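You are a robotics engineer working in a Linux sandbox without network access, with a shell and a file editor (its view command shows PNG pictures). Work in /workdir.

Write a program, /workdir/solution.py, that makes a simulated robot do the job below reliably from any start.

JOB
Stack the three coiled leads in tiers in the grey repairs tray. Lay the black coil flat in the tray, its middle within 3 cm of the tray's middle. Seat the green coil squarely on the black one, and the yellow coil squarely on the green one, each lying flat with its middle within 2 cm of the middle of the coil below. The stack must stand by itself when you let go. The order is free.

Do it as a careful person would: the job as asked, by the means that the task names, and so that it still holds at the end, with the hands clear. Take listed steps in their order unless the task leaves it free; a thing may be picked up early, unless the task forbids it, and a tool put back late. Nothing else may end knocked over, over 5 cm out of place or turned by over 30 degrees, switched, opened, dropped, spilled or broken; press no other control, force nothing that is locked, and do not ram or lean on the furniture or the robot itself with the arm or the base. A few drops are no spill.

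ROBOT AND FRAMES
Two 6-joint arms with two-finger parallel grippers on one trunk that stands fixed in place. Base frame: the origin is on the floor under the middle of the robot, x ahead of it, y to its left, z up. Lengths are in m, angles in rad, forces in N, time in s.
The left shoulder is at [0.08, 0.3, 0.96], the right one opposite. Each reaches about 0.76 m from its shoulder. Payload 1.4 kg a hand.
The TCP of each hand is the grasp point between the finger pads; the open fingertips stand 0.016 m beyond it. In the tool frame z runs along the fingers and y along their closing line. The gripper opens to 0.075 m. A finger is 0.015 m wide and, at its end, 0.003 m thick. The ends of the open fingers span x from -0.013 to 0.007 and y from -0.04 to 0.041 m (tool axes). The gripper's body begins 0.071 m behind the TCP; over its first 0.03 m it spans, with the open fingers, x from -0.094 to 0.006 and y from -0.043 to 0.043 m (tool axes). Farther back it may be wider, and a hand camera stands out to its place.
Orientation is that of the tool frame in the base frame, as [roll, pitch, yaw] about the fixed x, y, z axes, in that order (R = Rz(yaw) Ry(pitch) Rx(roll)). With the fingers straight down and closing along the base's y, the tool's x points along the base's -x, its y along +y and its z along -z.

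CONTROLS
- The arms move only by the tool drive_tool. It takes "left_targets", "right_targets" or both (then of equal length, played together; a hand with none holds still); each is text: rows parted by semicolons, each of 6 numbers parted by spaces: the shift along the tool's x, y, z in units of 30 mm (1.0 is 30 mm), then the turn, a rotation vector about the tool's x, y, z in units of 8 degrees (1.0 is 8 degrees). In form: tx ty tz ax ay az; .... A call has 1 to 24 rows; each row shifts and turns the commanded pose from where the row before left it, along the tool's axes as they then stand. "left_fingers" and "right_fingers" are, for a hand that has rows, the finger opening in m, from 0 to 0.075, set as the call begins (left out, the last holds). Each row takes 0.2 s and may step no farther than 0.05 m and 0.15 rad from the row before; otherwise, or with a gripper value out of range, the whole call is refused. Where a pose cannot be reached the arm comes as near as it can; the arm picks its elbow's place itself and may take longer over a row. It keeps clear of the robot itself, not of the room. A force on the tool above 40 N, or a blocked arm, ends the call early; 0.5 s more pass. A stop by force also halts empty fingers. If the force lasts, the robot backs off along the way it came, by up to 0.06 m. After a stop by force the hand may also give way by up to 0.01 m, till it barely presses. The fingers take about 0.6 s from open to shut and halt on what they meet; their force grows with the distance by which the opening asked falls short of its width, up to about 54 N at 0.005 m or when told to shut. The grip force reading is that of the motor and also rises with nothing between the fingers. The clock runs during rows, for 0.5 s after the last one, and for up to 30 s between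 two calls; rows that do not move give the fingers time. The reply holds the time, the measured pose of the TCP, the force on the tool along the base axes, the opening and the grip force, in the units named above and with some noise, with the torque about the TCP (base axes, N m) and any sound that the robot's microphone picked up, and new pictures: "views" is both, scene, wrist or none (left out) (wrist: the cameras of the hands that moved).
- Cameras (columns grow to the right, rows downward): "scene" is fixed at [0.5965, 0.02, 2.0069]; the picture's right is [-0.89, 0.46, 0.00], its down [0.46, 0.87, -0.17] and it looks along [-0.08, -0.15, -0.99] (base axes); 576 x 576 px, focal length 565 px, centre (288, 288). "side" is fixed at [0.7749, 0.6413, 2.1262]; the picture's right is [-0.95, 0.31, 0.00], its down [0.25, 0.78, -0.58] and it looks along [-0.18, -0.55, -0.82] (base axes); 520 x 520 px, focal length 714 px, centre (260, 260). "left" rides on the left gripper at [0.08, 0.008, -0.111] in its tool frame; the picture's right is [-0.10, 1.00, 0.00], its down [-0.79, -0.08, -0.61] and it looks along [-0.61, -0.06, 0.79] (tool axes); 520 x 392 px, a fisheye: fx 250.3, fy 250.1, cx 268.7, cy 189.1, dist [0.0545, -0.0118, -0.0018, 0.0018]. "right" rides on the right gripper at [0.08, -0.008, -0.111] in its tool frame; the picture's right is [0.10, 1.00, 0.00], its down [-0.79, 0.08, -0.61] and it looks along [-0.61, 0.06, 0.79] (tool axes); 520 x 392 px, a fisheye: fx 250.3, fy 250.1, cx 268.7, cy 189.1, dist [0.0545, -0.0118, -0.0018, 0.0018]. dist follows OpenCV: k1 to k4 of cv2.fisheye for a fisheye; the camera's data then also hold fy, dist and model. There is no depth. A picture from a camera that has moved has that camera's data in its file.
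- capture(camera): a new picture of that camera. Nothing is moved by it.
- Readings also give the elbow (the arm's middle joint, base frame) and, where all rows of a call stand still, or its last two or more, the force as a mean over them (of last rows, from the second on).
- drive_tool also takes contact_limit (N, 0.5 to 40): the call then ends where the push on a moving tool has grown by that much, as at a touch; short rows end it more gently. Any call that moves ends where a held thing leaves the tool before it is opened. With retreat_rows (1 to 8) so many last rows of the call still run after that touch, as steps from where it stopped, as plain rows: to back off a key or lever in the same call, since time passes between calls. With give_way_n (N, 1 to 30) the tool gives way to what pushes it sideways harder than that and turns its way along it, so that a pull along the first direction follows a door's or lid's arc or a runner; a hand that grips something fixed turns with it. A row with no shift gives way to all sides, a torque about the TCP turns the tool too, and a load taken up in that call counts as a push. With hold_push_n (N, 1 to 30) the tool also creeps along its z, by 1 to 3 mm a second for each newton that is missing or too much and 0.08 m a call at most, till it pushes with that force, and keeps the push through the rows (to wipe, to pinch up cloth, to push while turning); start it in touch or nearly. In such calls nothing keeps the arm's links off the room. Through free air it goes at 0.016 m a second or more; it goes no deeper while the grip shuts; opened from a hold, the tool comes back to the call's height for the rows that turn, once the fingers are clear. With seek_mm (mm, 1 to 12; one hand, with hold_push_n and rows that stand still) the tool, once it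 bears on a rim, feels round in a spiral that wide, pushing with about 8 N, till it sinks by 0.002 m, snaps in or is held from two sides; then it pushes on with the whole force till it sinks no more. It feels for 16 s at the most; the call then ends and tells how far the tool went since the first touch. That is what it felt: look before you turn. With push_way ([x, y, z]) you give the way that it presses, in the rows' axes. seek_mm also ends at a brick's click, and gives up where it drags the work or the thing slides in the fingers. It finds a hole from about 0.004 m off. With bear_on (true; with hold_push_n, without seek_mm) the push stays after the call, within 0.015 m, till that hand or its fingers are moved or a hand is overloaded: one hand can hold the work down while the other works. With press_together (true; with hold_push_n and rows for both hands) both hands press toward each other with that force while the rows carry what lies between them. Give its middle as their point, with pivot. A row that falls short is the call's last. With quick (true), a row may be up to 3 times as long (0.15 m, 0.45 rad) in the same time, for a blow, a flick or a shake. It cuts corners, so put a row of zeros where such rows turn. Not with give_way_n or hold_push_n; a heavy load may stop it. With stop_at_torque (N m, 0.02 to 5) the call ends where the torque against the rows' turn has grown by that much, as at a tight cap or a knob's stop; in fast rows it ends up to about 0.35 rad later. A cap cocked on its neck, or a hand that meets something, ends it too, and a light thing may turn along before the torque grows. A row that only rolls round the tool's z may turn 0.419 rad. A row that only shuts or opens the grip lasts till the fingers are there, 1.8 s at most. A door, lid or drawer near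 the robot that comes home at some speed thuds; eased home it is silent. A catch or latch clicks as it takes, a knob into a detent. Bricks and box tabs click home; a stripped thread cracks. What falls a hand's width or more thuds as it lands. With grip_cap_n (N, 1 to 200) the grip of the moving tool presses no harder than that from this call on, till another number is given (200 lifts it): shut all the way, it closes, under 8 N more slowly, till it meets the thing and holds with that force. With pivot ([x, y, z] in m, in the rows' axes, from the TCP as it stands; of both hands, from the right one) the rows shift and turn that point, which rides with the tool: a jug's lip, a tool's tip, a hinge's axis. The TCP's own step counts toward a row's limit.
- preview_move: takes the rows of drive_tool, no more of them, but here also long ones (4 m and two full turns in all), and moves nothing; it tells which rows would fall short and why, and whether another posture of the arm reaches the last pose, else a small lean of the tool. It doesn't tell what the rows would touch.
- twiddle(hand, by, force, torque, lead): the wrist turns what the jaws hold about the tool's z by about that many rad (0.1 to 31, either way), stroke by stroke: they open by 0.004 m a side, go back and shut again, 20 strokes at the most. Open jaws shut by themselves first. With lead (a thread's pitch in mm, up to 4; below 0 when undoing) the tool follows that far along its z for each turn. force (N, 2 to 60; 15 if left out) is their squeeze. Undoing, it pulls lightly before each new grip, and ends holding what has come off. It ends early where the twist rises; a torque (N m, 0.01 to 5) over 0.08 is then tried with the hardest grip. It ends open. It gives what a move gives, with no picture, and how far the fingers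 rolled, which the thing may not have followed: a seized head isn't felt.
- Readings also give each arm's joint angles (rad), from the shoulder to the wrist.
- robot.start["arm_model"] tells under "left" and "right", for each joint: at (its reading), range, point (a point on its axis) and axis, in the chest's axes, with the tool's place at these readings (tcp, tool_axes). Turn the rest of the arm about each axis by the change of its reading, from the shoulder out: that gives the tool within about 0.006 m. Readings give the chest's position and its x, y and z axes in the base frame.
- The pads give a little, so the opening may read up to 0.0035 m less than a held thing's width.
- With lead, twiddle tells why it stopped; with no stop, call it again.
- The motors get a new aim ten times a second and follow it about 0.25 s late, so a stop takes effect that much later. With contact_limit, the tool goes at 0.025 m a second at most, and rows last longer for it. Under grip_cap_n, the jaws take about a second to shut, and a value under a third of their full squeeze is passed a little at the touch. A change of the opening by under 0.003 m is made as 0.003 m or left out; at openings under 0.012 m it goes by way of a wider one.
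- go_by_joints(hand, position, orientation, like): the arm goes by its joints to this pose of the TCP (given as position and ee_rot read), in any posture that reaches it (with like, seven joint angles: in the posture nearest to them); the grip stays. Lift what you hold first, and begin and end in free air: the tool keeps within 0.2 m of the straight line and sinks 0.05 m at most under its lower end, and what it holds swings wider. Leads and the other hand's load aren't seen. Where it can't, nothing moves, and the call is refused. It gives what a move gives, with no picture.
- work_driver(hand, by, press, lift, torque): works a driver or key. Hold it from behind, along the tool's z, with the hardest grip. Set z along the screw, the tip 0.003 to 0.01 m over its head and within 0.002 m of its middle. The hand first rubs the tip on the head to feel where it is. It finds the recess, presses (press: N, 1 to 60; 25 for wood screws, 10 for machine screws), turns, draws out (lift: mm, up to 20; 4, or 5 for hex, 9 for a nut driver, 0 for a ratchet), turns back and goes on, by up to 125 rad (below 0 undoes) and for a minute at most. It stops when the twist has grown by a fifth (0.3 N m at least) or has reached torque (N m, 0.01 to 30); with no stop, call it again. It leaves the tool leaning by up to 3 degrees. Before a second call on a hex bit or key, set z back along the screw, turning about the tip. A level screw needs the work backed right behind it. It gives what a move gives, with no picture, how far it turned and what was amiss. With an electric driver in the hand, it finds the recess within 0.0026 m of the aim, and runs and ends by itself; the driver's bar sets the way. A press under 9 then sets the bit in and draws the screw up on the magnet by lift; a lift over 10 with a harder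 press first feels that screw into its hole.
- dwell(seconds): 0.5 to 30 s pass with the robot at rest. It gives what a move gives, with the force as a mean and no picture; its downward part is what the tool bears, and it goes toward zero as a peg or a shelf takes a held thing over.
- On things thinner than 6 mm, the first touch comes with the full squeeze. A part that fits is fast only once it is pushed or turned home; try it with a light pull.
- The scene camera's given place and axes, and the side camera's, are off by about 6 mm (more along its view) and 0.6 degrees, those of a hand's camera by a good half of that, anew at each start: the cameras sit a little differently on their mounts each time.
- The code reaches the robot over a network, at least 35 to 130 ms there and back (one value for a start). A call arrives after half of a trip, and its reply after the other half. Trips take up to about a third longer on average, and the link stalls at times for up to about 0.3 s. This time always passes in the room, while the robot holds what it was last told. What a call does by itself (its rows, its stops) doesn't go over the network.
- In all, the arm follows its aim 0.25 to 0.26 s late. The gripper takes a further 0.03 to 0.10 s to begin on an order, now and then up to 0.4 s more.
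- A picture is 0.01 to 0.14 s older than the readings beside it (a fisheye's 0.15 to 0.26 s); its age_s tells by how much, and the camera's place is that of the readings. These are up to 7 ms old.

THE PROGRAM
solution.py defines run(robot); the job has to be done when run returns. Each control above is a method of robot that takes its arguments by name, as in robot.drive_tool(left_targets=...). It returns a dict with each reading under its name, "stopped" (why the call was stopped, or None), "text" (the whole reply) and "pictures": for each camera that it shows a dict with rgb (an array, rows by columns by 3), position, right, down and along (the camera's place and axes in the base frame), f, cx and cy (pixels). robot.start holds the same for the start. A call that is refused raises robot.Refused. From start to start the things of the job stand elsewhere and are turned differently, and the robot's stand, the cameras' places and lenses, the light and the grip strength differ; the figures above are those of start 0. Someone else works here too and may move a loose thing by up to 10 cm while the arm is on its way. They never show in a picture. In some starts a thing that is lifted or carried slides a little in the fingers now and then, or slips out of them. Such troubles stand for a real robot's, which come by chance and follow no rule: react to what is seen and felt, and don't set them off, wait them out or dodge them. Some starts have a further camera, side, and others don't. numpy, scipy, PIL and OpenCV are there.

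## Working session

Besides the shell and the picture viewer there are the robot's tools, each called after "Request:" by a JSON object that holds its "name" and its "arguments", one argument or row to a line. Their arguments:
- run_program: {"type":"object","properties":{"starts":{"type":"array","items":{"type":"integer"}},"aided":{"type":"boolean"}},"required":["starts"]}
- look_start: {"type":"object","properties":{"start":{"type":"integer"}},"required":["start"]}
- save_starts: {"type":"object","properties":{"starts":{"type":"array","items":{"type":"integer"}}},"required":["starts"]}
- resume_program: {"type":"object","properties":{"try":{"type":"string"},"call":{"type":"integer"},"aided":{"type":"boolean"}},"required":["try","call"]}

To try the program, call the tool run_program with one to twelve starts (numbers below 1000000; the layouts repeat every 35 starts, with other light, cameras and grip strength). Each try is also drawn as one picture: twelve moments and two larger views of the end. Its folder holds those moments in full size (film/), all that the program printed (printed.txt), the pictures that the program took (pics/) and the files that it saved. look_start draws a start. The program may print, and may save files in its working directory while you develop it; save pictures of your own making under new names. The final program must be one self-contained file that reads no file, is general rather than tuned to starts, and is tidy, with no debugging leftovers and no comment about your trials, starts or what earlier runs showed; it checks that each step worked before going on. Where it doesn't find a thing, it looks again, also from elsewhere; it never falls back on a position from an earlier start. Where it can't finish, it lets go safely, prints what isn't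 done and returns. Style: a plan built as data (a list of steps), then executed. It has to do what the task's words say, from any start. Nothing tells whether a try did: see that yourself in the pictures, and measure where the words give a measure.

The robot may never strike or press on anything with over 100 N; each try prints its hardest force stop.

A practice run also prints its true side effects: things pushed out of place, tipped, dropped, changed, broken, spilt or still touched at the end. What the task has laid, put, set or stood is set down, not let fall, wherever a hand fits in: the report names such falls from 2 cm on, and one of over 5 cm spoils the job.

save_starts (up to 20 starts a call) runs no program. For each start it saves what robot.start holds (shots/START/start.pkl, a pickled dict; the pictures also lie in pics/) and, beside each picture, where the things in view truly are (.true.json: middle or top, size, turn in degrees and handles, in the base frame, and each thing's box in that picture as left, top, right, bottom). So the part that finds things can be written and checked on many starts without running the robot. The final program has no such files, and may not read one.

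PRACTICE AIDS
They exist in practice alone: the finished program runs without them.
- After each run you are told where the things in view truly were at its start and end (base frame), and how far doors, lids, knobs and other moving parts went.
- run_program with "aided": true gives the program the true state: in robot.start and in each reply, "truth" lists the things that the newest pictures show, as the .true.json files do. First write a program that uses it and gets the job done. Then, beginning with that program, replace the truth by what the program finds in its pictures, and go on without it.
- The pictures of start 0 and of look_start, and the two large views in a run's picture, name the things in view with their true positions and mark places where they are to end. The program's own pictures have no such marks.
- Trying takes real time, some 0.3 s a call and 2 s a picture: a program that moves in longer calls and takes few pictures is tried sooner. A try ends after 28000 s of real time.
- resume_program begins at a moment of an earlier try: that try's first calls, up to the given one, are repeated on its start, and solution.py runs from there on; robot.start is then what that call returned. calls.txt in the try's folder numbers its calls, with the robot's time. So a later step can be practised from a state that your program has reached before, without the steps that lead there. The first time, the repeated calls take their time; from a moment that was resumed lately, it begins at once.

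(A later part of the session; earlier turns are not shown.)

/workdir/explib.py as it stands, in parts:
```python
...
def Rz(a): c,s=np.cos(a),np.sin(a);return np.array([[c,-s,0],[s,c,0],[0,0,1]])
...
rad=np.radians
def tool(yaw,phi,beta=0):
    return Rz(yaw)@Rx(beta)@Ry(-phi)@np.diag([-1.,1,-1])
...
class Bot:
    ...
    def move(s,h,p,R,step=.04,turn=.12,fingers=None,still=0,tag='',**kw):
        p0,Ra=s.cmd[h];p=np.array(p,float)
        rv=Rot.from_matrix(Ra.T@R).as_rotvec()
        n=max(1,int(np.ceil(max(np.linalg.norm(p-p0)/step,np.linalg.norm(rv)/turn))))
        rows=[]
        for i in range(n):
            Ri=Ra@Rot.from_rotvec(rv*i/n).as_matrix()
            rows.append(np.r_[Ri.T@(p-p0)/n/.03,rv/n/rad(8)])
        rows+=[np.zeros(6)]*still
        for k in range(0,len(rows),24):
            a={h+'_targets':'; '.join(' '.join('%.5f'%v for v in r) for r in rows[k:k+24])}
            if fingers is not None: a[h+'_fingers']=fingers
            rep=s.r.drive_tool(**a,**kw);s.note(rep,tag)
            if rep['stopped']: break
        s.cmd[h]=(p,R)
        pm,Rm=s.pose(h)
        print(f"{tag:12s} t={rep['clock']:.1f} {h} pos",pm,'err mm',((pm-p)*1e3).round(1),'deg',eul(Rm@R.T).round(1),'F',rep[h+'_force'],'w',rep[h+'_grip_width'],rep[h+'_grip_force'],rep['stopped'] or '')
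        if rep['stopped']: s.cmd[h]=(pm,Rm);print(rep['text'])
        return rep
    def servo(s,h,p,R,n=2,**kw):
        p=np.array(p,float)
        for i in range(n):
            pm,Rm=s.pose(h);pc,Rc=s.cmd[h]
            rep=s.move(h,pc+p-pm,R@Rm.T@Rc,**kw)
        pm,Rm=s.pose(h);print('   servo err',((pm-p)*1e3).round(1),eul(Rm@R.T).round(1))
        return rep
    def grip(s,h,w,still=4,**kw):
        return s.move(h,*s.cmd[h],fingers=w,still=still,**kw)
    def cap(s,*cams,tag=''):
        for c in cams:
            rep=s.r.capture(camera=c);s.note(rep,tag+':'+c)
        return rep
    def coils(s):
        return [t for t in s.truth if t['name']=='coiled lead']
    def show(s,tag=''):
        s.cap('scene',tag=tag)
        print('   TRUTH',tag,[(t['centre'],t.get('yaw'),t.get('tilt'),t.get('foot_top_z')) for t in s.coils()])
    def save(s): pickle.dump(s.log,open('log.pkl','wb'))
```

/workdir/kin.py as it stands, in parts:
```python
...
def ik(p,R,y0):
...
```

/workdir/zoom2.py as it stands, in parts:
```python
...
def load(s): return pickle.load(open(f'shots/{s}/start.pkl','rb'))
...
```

```bash
cd /workdir; cat > tile.py <<'E'
import sys,cv2,numpy as np
out,cols,sc=sys.argv[1],int(sys.argv[2]),float(sys.argv[3])
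ims=[cv2.imread(f) for f in sys.argv[4:]]
H=max(i.shape[0] for i in ims);W=max(i.shape[1] for i in ims)
r=[]
for f,i in zip(sys.argv[4:],ims):
    i=cv2.copyMakeBorder(i,0,H-i.shape[0],0,W-i.shape[1],0);i=cv2.resize(i,None,fx=sc,fy=sc,interpolation=cv2.INTER_AREA if sc<1 else cv2.INTER_CUBIC)
    cv2.putText(i,f.split('/')[-1][:-4],(4,16),0,.5,(0,0,255),1);r.append(i)
while len(r)%cols:r.append(r[0]*0)
cv2.imwrite(out,np.vstack([np.hstack(r[k:k+cols]) for k in range(0,len(r),cols)]))
E
P=runs/003_start0/pics; python3 tile.py v/t.png 3 1 $P/016_left.png $P/020_left.png $P/023_left.png $P/027_left.png $P/031_left.png $P/009_left.png; python3 tile.py v/t2.png 3 1 $P/024_side.png $P/032_side.png $P/033_scene.png
python3 -c "
import pickle
L=pickle.load(open('runs/003_start0/log.pkl','rb'))
for t,r in L:
    if t in('up','look0','look1'): print(t,[l for l in r['text'].split('\n') if not l.startswith(('left_','right_','chest','clock'))], r['left_joint angles'])
"
```

```text
up ['left hand out of reach, approached as far as the arm can: row 4 (row 4: joint 4 at its end (1 is at the shoulder); short by 0.006 m and 0.0 rad)', "left joints allow a turn about the tool's z of: [2.094, -2.094]"] [0.002, 0.091, 0.0, 1.513, 1.529, 1.578, 0.0]
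up ['right hand out of reach, approached as far as the arm can: row 4 (row 4: joint 4 at its end (1 is at the shoulder); short by 0.007 m and 0.0 rad)', "right joints allow a turn about the tool's z of: [2.094, -2.094]"] [0.002, 0.091, 0.0, 1.513, 1.529, 1.578, 0.0]
look0 ['left hand out of reach, approached as far as the arm can: row 2 (row 2: joint 4 at its end (1 is at the shoulder); short by 0.024 m and 0.0 rad)', "left joints allow a turn about the tool's z of: [2.269, -2.094]"] [0.089, 0.229, 0.0, 1.365, 1.527, 1.576, 0.089]
look1 ["left joints allow a turn about the tool's z of: [2.094, -1.92]"] [0.086, 0.41, 0.0, 1.363, 1.358, 1.576, 0.082]
```

View /workdir/v/t.png

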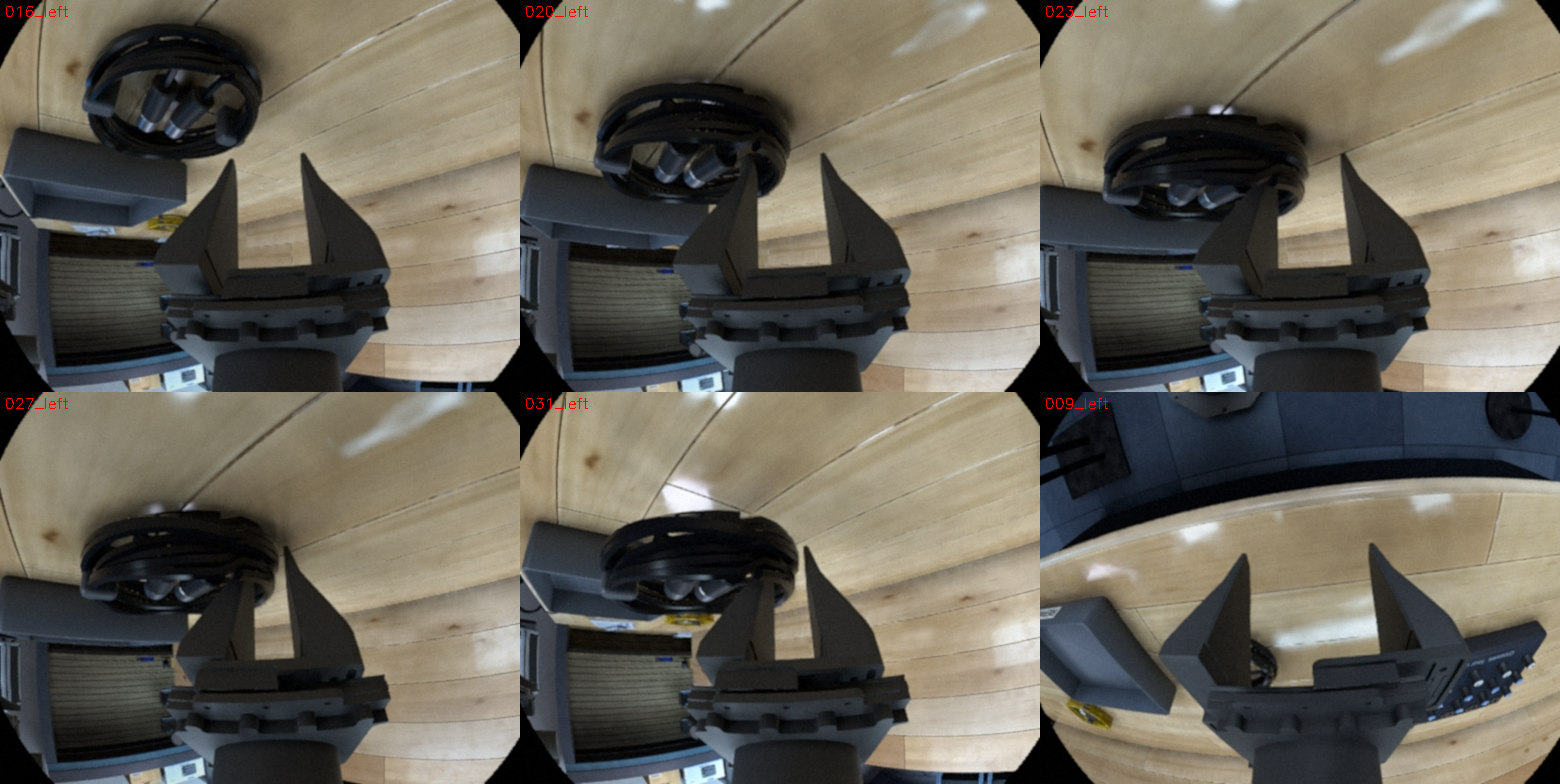

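View /workdir/v/t2.png

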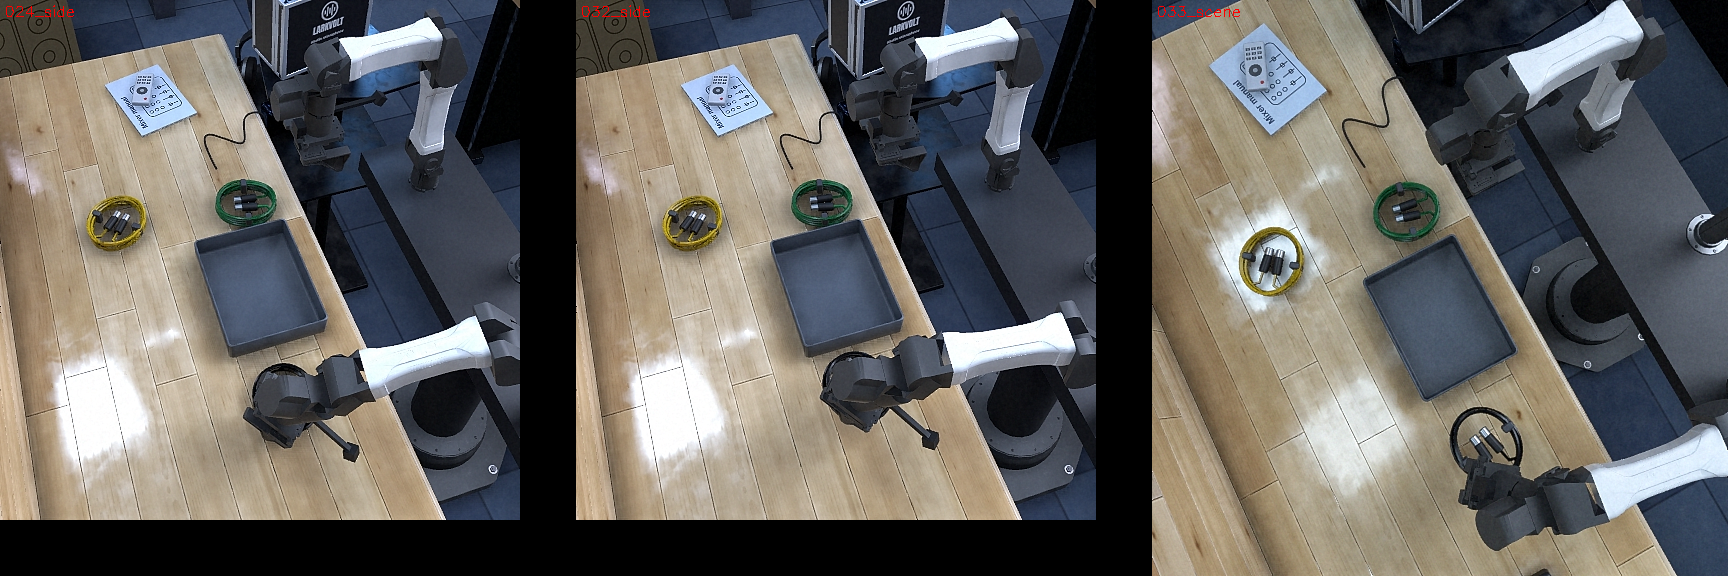

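```bash
cd /workdir; python3 - <<'E'
s=open('explib.py').read()
s=s.replace("""        if rep['stopped']: s.cmd[h]=(pm,Rm);print(rep['text'])""","""        if rep['stopped'] or 'out of reach' in rep['text']:
            s.cmd[h]=(pm,Rm);print([l for l in rep['text'].split('\\n') if not l.startswith(('left_','right_','chest','clock'))])""")
s=s.replace("""    def show(s,tag=''):
        s.cap('scene',tag=tag)
        print('   TRUTH',tag,[(t['centre'],t.get('yaw'),t.get('tilt'),t.get('foot_top_z')) for t in s.coils()])""","""    def show(s,tag='',near=None):
        s.cap('scene',tag=tag)
        cs=s.coils()
        if near is not None: cs=[min(cs,key=lambda t:np.linalg.norm(np.array(t['centre'])-near))]
        print('   TRUTH',tag,[(t['centre'],t.get('yaw'),t.get('tilt'),t.get('foot_top_z')) for t in cs])
        return np.array(cs[0]['centre'])""")
open('explib.py','w').write(s)
E
cat > e2.py <<'E'
def run(robot):
    b=Bot(robot)
    try:
        h='left'
        p,R=b.cmd[h];b.move(h,[p[0],p[1],1.0],R,tag='up')
        C=b.show(near=np.array([.55,.14,.9]))
        b.move(h,[.42,.25,1.02],tool(rad(-40),rad(35)),tag='via')
        for yaw,phi,beta in ((-60,35,0),(-60,35,15),(-70,35,30),(-90,20,45)):
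            print('=====',yaw,phi,beta)
            yaw=rad(yaw);R=tool(yaw,rad(phi),rad(beta));n=-Rz(yaw)[:,1]
            R=tool(yaw,rad(phi),rad(beta))
            if R[:,2]@n>0: R=tool(yaw,rad(phi),-rad(beta))
            G=C+.057*n;G[2]=.921
            A=G+[0,0,.03]-.03*R[:,2]
            b.move(h,A,R,fingers=.045,tag='hover')
            b.servo(h,A,R,n=1,step=.01,tag='servo')
            b.cap(h,tag='hover')
            b.move(h,b.cmd[h][0]+[0,0,-.03],R,step=.008,tag='down0')
            b.servo(h,G,R,n=2,step=.008,tag='down')
            b.cap(h,tag='down');b.show('down',C)
            b.grip(h,0,tag='shut');b.cap(h,tag='shut');b.show('shut',C)
            w=b.last[h+'_grip_width']
            b.servo(h,G+[0,0,.025],R,n=1,step=.008,tag='lift')
            b.show('lift',C)
            for dw in (-.001,.002,.005,.008):
                b.grip(h,round(w+dw,4),still=2,tag='loosen');b.show('loose %.4f'%(w+dw),C)
            b.cap(h,tag='loose')
            b.servo(h,G,R,n=1,step=.008,tag='place')
            b.grip(h,.045,tag='open')
            b.servo(h,A,R,n=1,step=.02,tag='away');C=b.show('away',C)
    finally: b.save()
E
cat explib.py e2.py > solution.py
```

```text
(no output)
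```

Request:
{"name": "run_program", "arguments": {
  "starts": [35],
  "aided": true
}}

```text
start 35: the program ran to its end; ended at 84 s after 107 calls; force stops 2, the hardest at 40 N; side effects: none; picture: runs/004_start35/film.png
truly, at the start (base frame, m): coiled lead middle [0.558, 0.142, 0.915], turned -176.0 degrees; repairs tray top [0.533, -0.1, 0.904], turned -90.0 degrees; coiled lead middle [0.491, -0.32, 0.915], turned -101.0 degrees; coiled lead middle [0.772, -0.352, 0.915], turned 140.0 degrees; offcut of cable middle [0.438, -0.553, 0.883]; repairs tray middle [0.533, -0.1, 0.925], turned -90.0 degrees; channel four level knob middle [0.616, 0.419, 0.944], turned to 110.0 degrees (shut 0.0, open 270.0); channel three level knob middle [0.616, 0.469, 0.944], turned to 160.0 degrees (shut 0.0, open 270.0); channel four bass knob middle [0.659, 0.419, 0.944], turned to 70.0 degrees (shut 0.0, open 270.0); channel two level knob middle [0.616, 0.519, 0.944], turned to 135.0 degrees (shut 0.0, open 270.0); channel three bass knob middle [0.659, 0.469, 0.944], turned to 110.0 degrees (shut 0.0, open 270.0); channel one level knob middle [0.616, 0.569, 0.944], turned to 70.0 degrees (shut 0.0, open 270.0); channel four treble knob middle [0.702, 0.419, 0.944], turned to 135.0 degrees (shut 0.0, open 270.0); small mixer middle [0.678, 0.494, 0.917], turned -90.0 degrees; channel two bass knob middle [0.659, 0.519, 0.944], turned to 160.0 degrees (shut 0.0, open 270.0); channel three treble knob middle [0.702, 0.469, 0.944], turned to 70.0 degrees (shut 0.0, open 270.0)
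truly, at the end (base frame, m): coiled lead middle [0.566, 0.148, 0.915], turned -170.0 degrees; repairs tray top [0.533, -0.1, 0.904], turned -90.0 degrees; coiled lead middle [0.491, -0.32, 0.915], turned -101.0 degrees; coiled lead middle [0.772, -0.352, 0.915], turned 140.0 degrees; repairs tray middle [0.533, -0.1, 0.925], turned -90.0 degrees; offcut of cable middle [0.438, -0.553, 0.883]; channel four level knob middle [0.616, 0.419, 0.944], turned to 110.0 degrees (shut 0.0, open 270.0); channel four bass knob middle [0.659, 0.419, 0.944], turned to 70.0 degrees (shut 0.0, open 270.0); channel three level knob middle [0.616, 0.469, 0.944], turned to 160.0 degrees (shut 0.0, open 270.0); channel four treble knob middle [0.702, 0.419, 0.944], turned to 135.0 degrees (shut 0.0, open 270.0); channel three bass knob middle [0.659, 0.469, 0.944], turned to 110.0 degrees (shut 0.0, open 270.0); channel four input middle [0.753, 0.419, 0.929], slid to -0.0 (shut 0.0, open 0.0); channel two level knob middle [0.616, 0.519, 0.944], turned to 135.0 degrees (shut 0.0, open 270.0); channel three treble knob middle [0.702, 0.469, 0.944], turned to 70.0 degrees (shut 0.0, open 270.0); small mixer middle [0.678, 0.494, 0.917], turned -90.0 degrees; channel two bass knob middle [0.659, 0.519, 0.944], turned to 160.0 degrees (shut 0.0, open 270.0)
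truly, parts that move: channel four level knob turns from 0 (shut) to 270 (open) degrees: 110 at the start, 110 to 110 on the way, 110 at the end; channel three level knob turns from 0 (shut) to 270 (open) degrees: 160 at the start, 160 to 160 on the way, 160 at the end; channel four bass knob turns from 0 (shut) to 270 (open) degrees: 70 at the start, 70 to 70 on the way, 70 at the end; channel two level knob turns from 0 (shut) to 270 (open) degrees: 135 at the start, 135 to 135 on the way, 135 at the end; channel three bass knob turns from 0 (shut) to 270 (open) degrees: 110 at the start, 110 to 110 on the way, 110 at the end; channel one level knob turns from 0 (shut) to 270 (open) degrees: 70 at the start, 70 to 70 on the way, 70 at the end; channel four treble knob turns from 0 (shut) to 270 (open) degrees: 135 at the start, 135 to 135 on the way, 135 at the end; channel two bass knob turns from 0 (shut) to 270 (open) degrees: 160 at the start, 160 to 160 on the way, 160 at the end
w 0.0435 0.1 stopped in row 5 (left hand): the force on the tool passed its limit at 40 N (the readings are from after the stop); the commanded pose is now the measured one
["left joints allow a turn about the tool's z of: [0.698, -3.491]", 'stops so far: 2, the hardest at 40 N', 'stopped in row 5 (left hand): the force on the tool passed its limit at 40 N (the readings are from after the stop); the commanded pose is now the measured one']
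down         t=69.6 left pos [0.4914 0.1586 0.9364] err mm [-4.6  2.6 15.4] deg [ 0.  -0.7  0.3] F [-12.5, 4.1, 9.1] w 0.0435 0.4 
   servo err [-4.6  2.6 15.4] [ 0.  -0.7  0.3]
   TRUTH down [([0.553, 0.156, 0.915], -167.0, 0, [0.9, 0.931])]
shut         t=71.7 left pos [0.5021 0.1539 0.9412] err mm [ 6.1 -2.1 20.2] deg [-0.9 -3.   0. ] F [-5.0, 1.4, 6.1] w 0.0154 53.3 
   TRUTH shut [([0.562, 0.15, 0.948], -165.0, 37, [0.889, 1.008])]
lift         t=72.9 left pos [0.4999 0.1532 0.9421] err mm [10.  -4.9 16.3] deg [-1.4 -4.2 -0.1] F [-3.3, 1.2, 0.4] w 0.0151 54.4 
   servo err [ 3.9 -2.8 -3.9] [-0.5 -1.2 -0.1]
   TRUTH lift [([0.56, 0.15, 0.949], -165.0, 37, [0.889, 1.008])]
loosen       t=74.2 left pos [0.5001 0.1534 0.9421] err mm [10.2 -4.7 16.3] deg [-1.2 -3.8 -0.1] F [-2.3, 0.7, 0.1] w 0.0157 8.9 
   TRUTH loose 0.0144 [([0.56, 0.15, 0.948], -165.0, 37, [0.889, 1.008])]
loosen       t=76.1 left pos [0.4983 0.1545 0.9412] err mm [ 8.4 -3.6 15.4] deg [-0.9 -3.3 -0.2] F [-2.1, 0.6, 2.3] w 0.0212 25.9 
   TRUTH loose 0.0174 [([0.564, 0.148, 0.922], -170.0, 6, [0.898, 0.945])]
loosen       t=77.4 left pos [0.4983 0.1546 0.9412] err mm [ 8.4 -3.5 15.4] deg [-0.9 -3.4 -0.1] F [-2.7, 2.0, 3.2] w 0.0215 7.6 
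   TRUTH loose 0.0204 [([0.564, 0.148, 0.922], -170.0, 7, [0.898, 0.946])]
loosen       t=79.2 left pos [0.4988 0.1548 0.941 ] err mm [ 8.9 -3.3 15.2] deg [-0.6 -3.5 -0.1] F [-0.6, 0.2, 3.2] w 0.0238 0.8 
   TRUTH loose 0.0234 [([0.565, 0.148, 0.915], -170.0, 0, [0.9, 0.931])]
place        t=81.2 left pos [0.5001 0.1551 0.9378] err mm [13.  -4.2 32. ] deg [-1.  -5.5 -0. ] F [-3.9, 0.2, 9.5] w 0.0244 6.3 
   servo err [ 4.1 -0.9 16.8] [-0.4 -2.   0.1]
open         t=83.0 left pos [0.501  0.1549 0.9369] err mm [13.9 -4.4 31.1] deg [-1.2 -6.  -0.1] F [-3.9, 1.0, 8.4] w 0.0452 0.0 
away         t=84.3 left pos [0.465  0.169  0.9374] err mm [ 2.8 -1.7 -2.4] deg [ 0.2 -0.4 -0.4] F [1.3, -0.5, -3.9] w 0.0452 0.1 
   servo err [-11.1   2.7 -33.5] [ 1.5  5.6 -0.3]
   TRUTH away [([0.566, 0.148, 0.915], -170.0, 0, [0.9, 0.931])]
```

```bash
cd /workdir; grep -v '^\[\|^loosen' runs/004_start35/printed.txt | cut -c1-190 | sed 's/ left pos//; s/ err mm//' | grep -v "^hover\|^servo\|^open\|^away" | head -75; ls runs/004_start35/pics | grep left.png | tr '\n' ' '
```

```text
up           t=1.2 [0.307  0.2974 0.9961] [-0.3 -0.7 -3.9] deg [ 0.   0.8 -0.1] F [-3.1, -0.3, -2.3] w 0.0751 0.0 
   TRUTH  [([0.558, 0.142, 0.915], -176.0, 0, [0.9, 0.931])]
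via          t=3.5 [0.42   0.2517 1.0197] [ 0.   1.7 -0.3] deg [0.4 0.5 0.3] F [1.8, -0.2, 1.0] w 0.0751 0.0 
===== -60 35 0
   servo err [-1.   0.3 -0.9] [-0.1  0.2  0. ]
down0        t=7.3 [0.5005 0.1263 0.9473] [0.2 1.8 6.7] deg [-0.2 -0.2 -0. ] F [2.4, 0.0, 1.7] w 0.0449 0.0 
down         t=8.7 [0.5088 0.1134 0.9231] [0.4 1.7 8.8] deg [-0.4 -0.5 -0.1] F [-2.9, 2.1, 2.2] w 0.0449 0.1 
down         t=9.6 [0.5087 0.1136 0.9228] [ 0.5  1.8 10.6] deg [-0.6 -0.7 -0.1] F [-8.2, 2.6, -0.4] w 0.0449 0.1 
   servo err [0.1 0.1 1.8] [-0.2 -0.2 -0. ]
   TRUTH down [([0.558, 0.142, 0.915], -176.0, 0, [0.9, 0.931])]
shut         t=11.8 [0.5096 0.1118 0.9231] [ 1.4 -0.  10.9] deg [-0.9 -1.1 -0.5] F [-3.3, 2.6, 1.4] w 0.0157 53.7 
   TRUTH shut [([0.556, 0.145, 0.915], -170.0, 0, [0.9, 0.931])]
lift         t=13.3 [0.4994 0.1173 0.9302] [-7.9  3.8 -4.9] deg [0.3 1.8 0. ] F [-7.4, 2.3, -4.0] w 0.0154 53.5 
   servo err [ -9.2   3.8 -15.8] [1.2 2.9 0.5]
   TRUTH lift [([0.545, 0.151, 0.92], -170.0, 4, [0.899, 0.941])]
   TRUTH loose 0.0147 [([0.545, 0.151, 0.92], -169.0, 4, [0.898, 0.941])]
   TRUTH loose 0.0177 [([0.545, 0.152, 0.915], -169.0, 0, [0.9, 0.931])]
   TRUTH loose 0.0207 [([0.545, 0.152, 0.915], -169.0, 0, [0.9, 0.931])]
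   TRUTH loose 0.0237 [([0.545, 0.152, 0.915], -169.0, 0, [0.9, 0.931])]
place        t=20.8 [0.5089 0.1114 0.9239] [-1.8  0.8  2.9] deg [-0.3  0.6 -0.1] F [1.2, -0.2, 1.7] w 0.0241 0.4 
   servo err [ 0.3 -2.1  2.9] [-0.2  0.2 -0.1]
   servo err [ 2.5 -2.  -9.3] [ 0.5 -0.   0.2]
   TRUTH away [([0.548, 0.153, 0.915], -168.0, 0, [0.9, 0.931])]
===== -60 35 15
   servo err [-0.3  0.1 -1. ] [-0.   0.3 -0.1]
down0        t=27.7 [0.4859 0.1347 0.955 ] [2.  0.7 6.3] deg [-0.5 -0.9  0. ] F [0.3, 0.4, 1.7] w 0.0452 0.0 
down         t=29.3 [0.4948 0.1288 0.9291] [-1.9  5.  14.4] deg [-0.1 -0.8  0.2] F [-8.8, 5.1, 4.6] w 0.0452 0.3 
down         t=30.3 [0.4951 0.1279 0.9283] [-5.4  8.4 21.7] deg [ 0.2 -0.6  0.6] F [-11.9, 6.9, 8.6] w 0.0452 0.3 
   servo err [-3.5  3.4  7.3] [0.4 0.2 0.4]
   TRUTH down [([0.548, 0.153, 0.915], -168.0, 0, [0.9, 0.931])]
shut         t=32.3 [0.5026 0.1212 0.9299] [ 2.1  1.7 23.3] deg [-0.7 -1.7  0.7] F [-4.8, 1.9, 8.3] w 0.0148 54.0 
   TRUTH shut [([0.552, 0.15, 0.931], -166.0, 15, [0.897, 0.965])]
lift         t=33.8 [0.4997 0.1222 0.9308] [ 3.1 -0.6  8.1] deg [-0.9 -1.7  0.6] F [-6.3, 1.7, -2.2] w 0.0148 54.2 
   servo err [  1.1  -2.3 -15.2] [-0.2 -0.  -0. ]
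   TRUTH lift [([0.55, 0.15, 0.93], -167.0, 15, [0.896, 0.964])]
   TRUTH loose 0.0138 [([0.55, 0.15, 0.93], -167.0, 15, [0.896, 0.964])]
   TRUTH loose 0.0168 [([0.553, 0.15, 0.919], -167.0, 4, [0.899, 0.939])]
   TRUTH loose 0.0198 [([0.553, 0.15, 0.919], -167.0, 4, [0.899, 0.939])]
   TRUTH loose 0.0228 [([0.554, 0.151, 0.915], -167.0, 0, [0.9, 0.931])]
place        t=41.2 [0.5029 0.1234 0.9266] [ 8.8 -1.1 15.6] deg [-0.8 -2.9  0.4] F [0.5, 0.1, 4.2] w 0.0232 0.2 
   servo err [ 4.3 -1.1  5.6] [ 0.1 -0.8 -0.5]
   servo err [-13.5   0.3 -26.4] [ 1.1  4.5 -0.9]
   TRUTH away [([0.542, 0.156, 0.915], -170.0, 0, [0.9, 0.931])]
===== -70 35 30
   servo err [ 0.3 -0.7 -1. ] [-0.1 -0.2 -0.3]
down0        t=48.1 [0.4716 0.1464 0.9493] [1.8 0.6 4.6] deg [-0.3 -0.8 -0.4] F [0.7, 1.0, 2.4] w 0.0452 0.1 
down         t=49.7 [0.4786 0.1431 0.9335] [-8.   7.2 17.1] deg [-0.  -0.   0.5] F [-13.9, 6.3, 10.6] w 0.0452 0.6 
down         t=51.0 [0.4797 0.1423 0.9318] [-16.8  12.9  27.9] deg [0.6 1.7 1.4] F [-17.1, 6.3, 19.6] w 0.0455 0.9 
   servo err [-8.7  5.8 10.8] [0.6 1.7 0.9]
   TRUTH down [([0.542, 0.156, 0.915], -170.0, 0, [0.9, 0.931])]
shut         t=52.0 [0.4878 0.1392 0.938 ] [-8.7  9.8 34.1] deg [-0.   0.2  1.4] F [1.4, -1.2, 2.4] w 0.0345 0.1 stopped in row 1 (left hand): the force on the tool passed it
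   TRUTH shut [([0.553, 0.156, 0.915], -167.0, 0, [0.9, 0.931])]
lift         t=53.2 [0.4873 0.1398 0.9383] [-1.1  3.3 -7.7] deg [0.4 0.2 0.4] F [-0.5, -0.3, -1.2] w 0.0345 0.0 
   servo err [-1.1  3.3 -7.7] [0.4 0.2 0.4]
   TRUTH lift [([0.553, 0.156, 0.915], -167.0, 0, [0.9, 0.931])]
   TRUTH loose 0.0335 [([0.553, 0.156, 0.915], -167.0, 0, [0.9, 0.931])]
   TRUTH loose 0.0365 [([0.553, 0.156, 0.915], -167.0, 0, [0.9, 0.931])]
   TRUTH loose 0.0395 [([0.553, 0.156, 0.915], -167.0, 0, [0.9, 0.931])]
   TRUTH loose 0.0425 [([0.553, 0.156, 0.915], -167.0, 0, [0.9, 0.931])]
place        t=59.9 [0.4881 0.1365 0.9344] [-2.6  2.8  5. ] deg [0.3 0.3 0.1] F [-0.4, 1.1, 9.2] w 0.0435 0.1 
   servo err [-0.3 -0.  13.4] [-0.2 -0.2 -0.1]
   servo err [ -0.2  -2.7 -17.2] [ 0.1  0.9 -0.2]
   TRUTH away [([0.553, 0.156, 0.915], -167.0, 0, [0.9, 0.931])]
===== -90 20 45
   servo err [-3.   0.7 -5.5] [ 0.2  0.8 -0.2]
down0        t=66.8 [0.477  0.1659 0.9497] [-3.3  0.3 -3.4] deg [ 0.3  0.9 -0.1] F [-0.8, -0.3, 3.0] w 0.0435 0.1 
down         t=68.4 [0.4855 0.1621 0.9379] [-13.8   6.4  13.5] deg [ 0.4  1.2 -0.2] F [0.3, 0.4, -0.4] w 0.0435 0.1 stopped in row 5 (left hand): the force on the tool passed
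down         t=69.6 [0.4914 0.1586 0.9364] [-4.6  2.6 15.4] deg [ 0.  -0.7  0.3] F [-12.5, 4.1, 9.1] w 0.0435 0.4 
   servo err [-4.6  2.6 15.4] [ 0.  -0.7  0.3]
   TRUTH down [([0.553, 0.156, 0.915], -167.0, 0, [0.9, 0.931])]
shut         t=71.7 [0.5021 0.1539 0.9412] [ 6.1 -2.1 20.2] deg [-0.9 -3.   0. ] F [-5.0, 1.4, 6.1] w 0.0154 53.3 
   TRUTH shut [([0.562, 0.15, 0.948], -165.0, 37, [0.889, 1.008])]
lift         t=72.9 [0.4999 0.1532 0.9421] [10.  -4.9 16.3] deg [-1.4 -4.2 -0.1] F [-3.3, 1.2, 0.4] w 0.0151 54.4 
   servo err [ 3.9 -2.8 -3.9] [-0.5 -1.2 -0.1]
   TRUTH lift [([0.56, 0.15, 0.949], -165.0, 37, [0.889, 1.008])]
000_left.png 006_left.png 011_left.png 014_left.png 026_left.png 033_left.png 038_left.png 041_left.png 053_left.png 060_left.png 065_left.png 068_left.png 080_left.png 087_left.png 092_left.png 095_left.png 107_left.png 
```

```bash
cd /workdir; python3 - <<'E'
s=open('explib.py').read()
s=s.replace("""        s.cmd[h]=(p,R)
""","""        s.cmd[h]=(p,R);rep['cmd']=(h,p,R,n)
""")
open('explib.py','w').write(s)
E
cat > e3.py <<'E'
def run(robot):
    b=Bot(robot);rng=np.random.default_rng(1)
    try:
        for h,sg in(('left',1),('right',-1)):
            p,R=b.cmd[h];b.move(h,[p[0],p[1],1.0],R,tag='up')
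            P=np.array([.52,sg*.17,1.01]);R=tool(rad(-40*sg),rad(42))
            b.move(h,[.4,sg*.3,1.02],R,tag='via')
            b.move(h,P,R,tag='via')
            for ax in (2,0,1):
                for d in (0,.005,.01,.015,.02,.015,.01,.005,0,-.005,-.01,-.005,0):
                    b.move(h,P+np.eye(3)[ax]*d,R,step=.005,tag='stair%d'%ax)
            for k in range(24):
                b.move(h,P+rng.uniform(-.025,.025,3),Rot.from_rotvec(rng.normal(0,.04,3)).as_matrix()@R,step=(.005,.01,.03)[k%3],tag='rand%d'%(k%3))
                if k%4==0: b.move(h,*b.cmd[h],still=3,tag='still')
            b.move(h,[.35,sg*.35,1.03],tool(0,rad(30)),tag='via')
    finally: b.save()
    print('\n'*3000)
E
cat explib.py e3.py > solution.py
```

```text
(no output)
```

Request:
{"name": "run_program", "arguments": {
  "starts": [5,12]
}}

```text
start 5: the program ran to its end; ended at 181 s after 146 calls; force stops 0; side effects: none; picture: runs/005_start5/film.png
truly, at the start (base frame, m): coiled lead middle [0.511, 0.267, 0.915], turned 33.0 degrees; repairs tray top [0.57, -0.041, 0.904], turned -90.0 degrees; coiled lead middle [0.503, -0.342, 0.915], turned -17.0 degrees; coiled lead middle [0.797, -0.287, 0.915], turned 137.0 degrees; offcut of cable middle [0.438, -0.603, 0.883]; repairs tray middle [0.57, -0.041, 0.925], turned -90.0 degrees; channel four level knob middle [0.653, 0.477, 0.944], turned to 110.0 degrees (shut 0.0, open 270.0); channel three level knob middle [0.653, 0.527, 0.944], turned to 160.0 degrees (shut 0.0, open 270.0); channel four bass knob middle [0.696, 0.477, 0.944], turned to 70.0 degrees (shut 0.0, open 270.0); channel two level knob middle [0.653, 0.577, 0.944], turned to 135.0 degrees (shut 0.0, open 270.0)
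truly, at the end (base frame, m): coiled lead middle [0.511, 0.267, 0.915], turned 33.0 degrees; repairs tray top [0.57, -0.041, 0.904], turned -90.0 degrees; coiled lead middle [0.503, -0.342, 0.915], turned -17.0 degrees; coiled lead middle [0.797, -0.287, 0.915], turned 137.0 degrees; offcut of cable middle [0.438, -0.603, 0.883]; channel four level knob middle [0.653, 0.477, 0.944], turned to 110.0 degrees (shut 0.0, open 270.0); channel three level knob middle [0.653, 0.527, 0.944], turned to 160.0 degrees (shut 0.0, open 270.0); channel four bass knob middle [0.696, 0.477, 0.944], turned to 70.0 degrees (shut 0.0, open 270.0); channel two level knob middle [0.653, 0.577, 0.944], turned to 135.0 degrees (shut 0.0, open 270.0); repairs tray middle [0.57, -0.041, 0.925], turned -90.0 degrees; channel three bass knob middle [0.696, 0.527, 0.944], turned to 110.0 degrees (shut 0.0, open 270.0); channel four treble knob middle [0.739, 0.477, 0.944], turned to 135.0 degrees (shut 0.0, open 270.0); channel one level knob middle [0.653, 0.627, 0.944], turned to 70.0 degrees (shut 0.0, open 270.0); channel two bass knob middle [0.696, 0.577, 0.944], turned to 160.0 degrees (shut 0.0, open 270.0); small mixer middle [0.715, 0.552, 0.917], turned -90.0 degrees; channel three treble knob middle [0.739, 0.527, 0.944], turned to 70.0 degrees (shut 0.0, open 270.0)
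truly, parts that move: channel four level knob turns from 0 (shut) to 270 (open) degrees: 110 at the start, 110 to 110 on the way, 110 at the end; channel three level knob turns from 0 (shut) to 270 (open) degrees: 160 at the start, 160 to 160 on the way, 160 at the end; channel four bass knob turns from 0 (shut) to 270 (open) degrees: 70 at the start, 70 to 70 on the way, 70 at the end; channel two level knob turns from 0 (shut) to 270 (open) degrees: 135 at the start, 135 to 135 on the way, 135 at the end; channel three bass knob turns from 0 (shut) to 270 (open) degrees: 110 at the start, 110 to 110 on the way, 110 at the end; channel four treble knob turns from 0 (shut) to 270 (open) degrees: 135 at the start, 135 to 135 on the way, 135 at the end; channel two bass knob turns from 0 (shut) to 270 (open) degrees: 160 at the start, 160 to 160 on the way, 160 at the end; channel three treble knob turns from 0 (shut) to 270 (open) degrees: 70 at the start, 70 to 70 on the way, 70 at the end

start 12: the program ran to its end; ended at 172 s after 146 calls; force stops 0; side effects: none; picture: runs/005_start12/film.png
truly, at the start (base frame, m): coiled lead middle [0.488, 0.275, 0.915], turned 166.0 degrees; repairs tray top [0.57, 0.001, 0.904], turned -90.0 degrees; coiled lead middle [0.475, -0.292, 0.915], turned -90.0 degrees; coiled lead middle [0.786, -0.272, 0.915], turned 132.0 degrees; offcut of cable middle [0.438, -0.603, 0.883]; repairs tray middle [0.57, 0.001, 0.925], turned -90.0 degrees; channel four level knob middle [0.653, 0.52, 0.944], turned to 110.0 degrees (shut 0.0, open 270.0); channel three level knob middle [0.653, 0.57, 0.944], turned to 160.0 degrees (shut 0.0, open 270.0)
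truly, at the end (base frame, m): coiled lead middle [0.488, 0.275, 0.915], turned 166.0 degrees; repairs tray top [0.57, 0.001, 0.904], turned -90.0 degrees; coiled lead middle [0.475, -0.292, 0.915], turned -90.0 degrees; coiled lead middle [0.786, -0.272, 0.915], turned 132.0 degrees; offcut of cable middle [0.438, -0.603, 0.883]; channel four level knob middle [0.653, 0.52, 0.944], turned to 110.0 degrees (shut 0.0, open 270.0); channel three level knob middle [0.653, 0.57, 0.944], turned to 160.0 degrees (shut 0.0, open 270.0); channel four bass knob middle [0.696, 0.52, 0.944], turned to 70.0 degrees (shut 0.0, open 270.0); case lid middle [0.182, -0.717, 1.06], turned to 0.0 degrees (shut 0.0, open 88.0); rear case latch middle [0.271, -0.726, 1.174], turned to -0.0 degrees (shut 0.0, open 80.0); channel two level knob middle [0.653, 0.62, 0.944], turned to 135.0 degrees (shut 0.0, open 270.0); channel three bass knob middle [0.696, 0.57, 0.944], turned to 110.0 degrees (shut 0.0, open 270.0); repairs tray middle [0.57, 0.001, 0.925], turned -90.0 degrees; boom forearm middle [0.249, 0.695, 1.275], turned to -0.0 degrees (shut -40.0, open 60.0); channel four treble knob middle [0.739, 0.52, 0.944], turned to 135.0 degrees (shut 0.0, open 270.0); channel two bass knob middle [0.696, 0.62, 0.944], turned to 160.0 degrees (shut 0.0, open 270.0)
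truly, parts that move: channel four level knob turns from 0 (shut) to 270 (open) degrees: 110 at the start, 110 to 110 on the way, 110 at the end; channel three level knob turns from 0 (shut) to 270 (open) degrees: 160 at the start, 160 to 160 on the way, 160 at the end; channel four bass knob turns from 0 (shut) to 270 (open) degrees: 70 at the start, 70 to 70 on the way, 70 at the end; channel three bass knob turns from 0 (shut) to 270 (open) degrees: 110 at the start, 110 to 110 on the way, 110 at the end; channel four treble knob turns from 0 (shut) to 270 (open) degrees: 135 at the start, 135 to 135 on the way, 135 at the end; channel two level knob turns from 0 (shut) to 270 (open) degrees: 135 at the start, 135 to 135 on the way, 135 at the end; channel three treble knob turns from 0 (shut) to 270 (open) degrees: 70 at the start, 70 to 70 on the way, 70 at the end; channel two bass knob turns from 0 (shut) to 270 (open) degrees: 160 at the start, 160 to 160 on the way, 160 at the end
```

```bash
cd /workdir; cat > ana3.py <<'E'
import pickle,numpy as np,sys
from kin import *
import matplotlib
E
python3 -c "import matplotlib" ; cat > ana3.py <<'E'
import pickle,numpy as np,sys
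from kin import *
def J(h,p,R): return ik(np.array(p),R,.3 if h=='left' else -.3)[0]
for run in sys.argv[1:]:
  L=pickle.load(open(run+'/log.pkl','rb'))
  for H in('left','right'):
    rows=[]
    for t,r in L:
        h,p,R,n=r['cmd']
        if h!=H: continue
        qc=J(h,p,R);qm=J(h,r[h+'_position'],Rot.from_euler('xyz',r[h+'_ee_rot']).as_matrix())
        rows.append((t,qc,qm,r[h+'_joint angles']))
    print(run,H)
    if H=='left' and run==sys.argv[1]:
      for (t,qc,qm,qr),(t0,qc0,qm0,_) in zip(rows[3:20],rows[2:]):
        print('%-7s dcmd'%t,((qc-qc0)*1e3).round(0),'dq',((qm-qm0)*1e3).round(0),'err',((qm-qc)*1e3).round(0))
      print(rows[5][2],rows[5][3])
    for tags in(('stair0','stair1','stair2','rand0'),('rand1',),('rand2',),('still',)):
      out=[]
      for j in range(6):
        up=[];dn=[];st=[]
        for (t,qc,qm,qr),(t0,qc0,qm0,_) in zip(rows[3:-1],rows[2:]):
            if t in tags:
                d=qm[j]-qm0[j];e=(qm[j]-qc[j])*1e3
                (up if d>.002 else dn if d<-.002 else st).append(e)
        f=lambda a:'%5.1f±%3.1f'%(np.mean(a),np.std(a)) if a else '    -    '
        out.append(f(up)+'/'+f(dn))
      print('%-6s'%tags[0],' | '.join(out))
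E
python3 ana3.py runs/005_start5 runs/005_start12
```

```text
runs/005_start5 left
stair2  dcmd [0. 0. 0. 0. 0. 0.] dq [-1. -2.  4. -4.  1. -1.] err [  7. -14.   8.  -0.  -9.   6.]
stair2  dcmd [  0.   1. -22.  20.   0.   0.] dq [ -1.   6. -25.  19.   0.  -1.] err [  6. -10.   5.  -2.  -8.   5.]
stair2  dcmd [  0.   2. -22.  21.   0.   0.] dq [ -1.   1. -12.  14.   1.  -1.] err [  6. -11.  15.  -9.  -7.   4.]
stair2  dcmd [  0.   2. -23.  21.   0.   0.] dq [  2.   4. -27.  20.  -4.   3.] err [  7.  -9.  11. -10. -11.   7.]
stair2  dcmd [  0.   3. -24.  21.   0.   0.] dq [ -0.   2. -22.  20.   0.  -0.] err [  7. -10.  12. -10. -11.   7.]
stair2  dcmd [  0.  -3.  24. -21.   0.   0.] dq [-1. -1.  6. -7.  2. -1.] err [ 7. -8. -5.  3. -9.  6.]
stair2  dcmd [  0.  -2.  23. -21.   0.   0.] dq [ -0.   0.  24. -19.  -1.   0.] err [ 6. -5. -4.  5. -9.  6.]
stair2  dcmd [  0.  -2.  22. -21.   0.   0.] dq [ -1.   0.  18. -22.   2.  -2.] err [ 5. -3. -8.  4. -7.  4.]
stair2  dcmd [  0.  -1.  22. -20.   0.   0.] dq [  0.  -0.  25. -18.  -0.   1.] err [ 6. -2. -5.  6. -7.  5.]
stair2  dcmd [  0.  -1.  21. -20.   0.   0.] dq [ -2.  -2.  27. -26.   1.  -2.] err [ 3. -3.  1.  0. -6.  3.]
stair2  dcmd [  0.  -0.  20. -20.   0.   0.] dq [ -0.   2.  12. -12.   0.  -1.] err [ 3. -0. -8.  9. -6.  2.]
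stair2  dcmd [  0.   0. -20.  20.   0.   0.] dq [ 1.  1. -1.  5. -0.  1.] err [ 4. -0. 11. -6. -6.  3.]
stair2  dcmd [  0.   1. -21.  20.   0.   0.] dq [ -1.  -0. -20.  16.  -0.  -1.] err [  3.  -1.  12. -11.  -6.   3.]
stair0  dcmd [0. 0. 0. 0. 0. 0.] dq [ 0.  0. -1.  0. -0.  0.] err [  3.  -1.  12. -10.  -6.   3.]
stair0  dcmd [  2.  20. -28.   8.  -1.   2.] dq [  2.  10. -31.  12.   0.  -0.] err [  3. -11.   9.  -6.  -5.   0.]
stair0  dcmd [  2.  21. -29.   9.  -1.   2.] dq [  1.  18. -25.   9.  -0.   1.] err [  2. -13.  13.  -6.  -4.  -0.]
stair0  dcmd [  2.  21. -30.   9.  -1.   2.] dq [  0.  23. -31.  10.   2.  -1.] err [ -0. -11.  12.  -6.  -1.  -3.]
[-0.1903  0.3392  1.3838  0.7454 -0.3346  0.391 ] [0.19, 0.34, 0.0, 1.382, 0.749, 1.234, -0.393]
stair0  -2.0±2.0/  4.7±2.6 |  -8.5±4.1/  9.3±10.4 |  -4.1±6.0/ 10.0±4.6 |  -7.3±2.7/  3.9±3.8 |  -6.5±2.9/  2.7±5.9 |  -5.8±4.7/  4.3±2.5
rand1   -0.8±1.4/  5.2±2.1 | -11.7±5.3/ 11.9±0.3 |  -5.8±0.0/ 12.1±8.6 | -10.4±2.5/ -2.7±9.3 |  -8.7±0.4/  3.9±2.3 |  -7.8±2.6/  3.2±2.0
rand2   -1.7±1.4/  4.9±1.0 |  -7.9±2.1/ 10.3±4.4 |  -5.9±5.6/  6.8±3.1 |  -6.7±2.4/  0.1±3.9 |  -8.6±2.6/  6.5±2.6 |  -3.4±6.4/  4.8±3.5
still      -    /    -     |     -    /    -     |     -    /  3.0±6.2 |  -1.0±4.1/    -     |     -    /-10.7±0.0 |   0.6±5.3/    -    
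runs/005_start5 right
stair0  -1.7±2.2/  3.1±3.4 | -12.7±5.0/ 11.4±2.2 |  -1.9±4.0/ 13.3±6.9 | -11.2±4.5/ -0.2±5.0 |  -5.1±4.9/  3.1±3.6 |  -4.6±2.2/  5.6±3.7
rand1   -4.9±1.4/  4.3±1.0 |  -2.9±13.5/ 10.6±5.6 |  -5.6±2.5/  9.0±2.7 |  -5.4±4.0/  0.3±5.4 |   0.1±0.5/  9.7±3.3 |  -4.2±3.2/  3.0±1.9
rand2   -2.5±1.9/  6.6±0.5 | -12.9±2.1/  9.9±1.2 |  -2.1±2.4/ 12.4±7.2 |  -8.5±5.5/  5.4±0.0 |  -7.6±0.0/  6.1±2.2 |  -5.0±1.4/  4.0±2.0
still      -    /    -     |     -    /    -     |   3.2±0.0/    -     |     -    /    -     |  -5.8±0.0/    -     |     -    /    -    
runs/005_start12 left
stair0  -4.1±2.2/  4.2±2.5 |  -9.7±3.7/  9.6±7.4 |  -3.8±4.7/ 14.4±5.9 | -10.7±4.6/  4.4±4.7 |  -7.1±3.1/ 10.6±1.8 |  -6.6±2.0/  7.4±2.4
rand1   -4.8±0.7/  3.8±1.1 | -11.1±3.7/ 14.0±0.9 |   0.1±0.0/ 12.2±5.9 | -12.0±3.3/  2.8±0.4 |  -8.0±3.2/  7.6±3.2 |  -6.9±1.9/  4.4±1.0
rand2   -5.7±1.9/  1.2±5.2 |  -9.5±8.0/ 11.4±4.7 |  -5.9±5.9/ 17.2±16.3 | -15.8±8.9/  6.2±4.1 |  -9.0±2.6/ 10.1±2.9 |  -7.0±3.8/  4.7±1.3
still      -    /    -     | -10.2±0.0/    -     |   0.3±0.0/  6.1±0.0 |  -2.7±0.0/ -5.1±0.0 |  13.1±0.0/    -     |     -    /    -    
runs/005_start12 right
stair0  -3.9±1.7/  2.4±1.7 |  -8.3±2.9/ 13.1±2.8 |  -5.9±5.2/  7.2±6.4 |  -5.8±4.2/  5.7±6.3 |  -1.7±3.0/  5.4±3.3 |  -4.5±1.9/  3.0±2.6
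rand1   -2.3±0.9/  3.3±1.5 |  -7.5±0.0/  7.4±4.5 |  -2.4±5.1/ 12.7±2.5 |  -9.9±3.7/  2.9±2.9 |  -0.1±1.5/  6.0±2.1 |  -4.0±2.1/  2.2±2.8
rand2   -3.1±1.3/  5.7±0.4 | -11.5±4.9/ 12.5±3.6 |  -4.1±3.5/ 14.0±9.0 | -11.4±6.5/  1.7±0.0 |  -5.5±0.0/  6.7±2.0 |  -5.4±3.3/  3.4±1.3
still      -    /    -     | -13.0±0.0/    -     |     -    / 13.9±3.6 | -11.6±2.3/    -     |     -    /  5.9±0.0 |     -    /    -    Traceback (most recent call last):
  File "<string>", line 1, in <module>
    import matplotlib
ModuleNotFoundError: No module named 'matplotlib'
```

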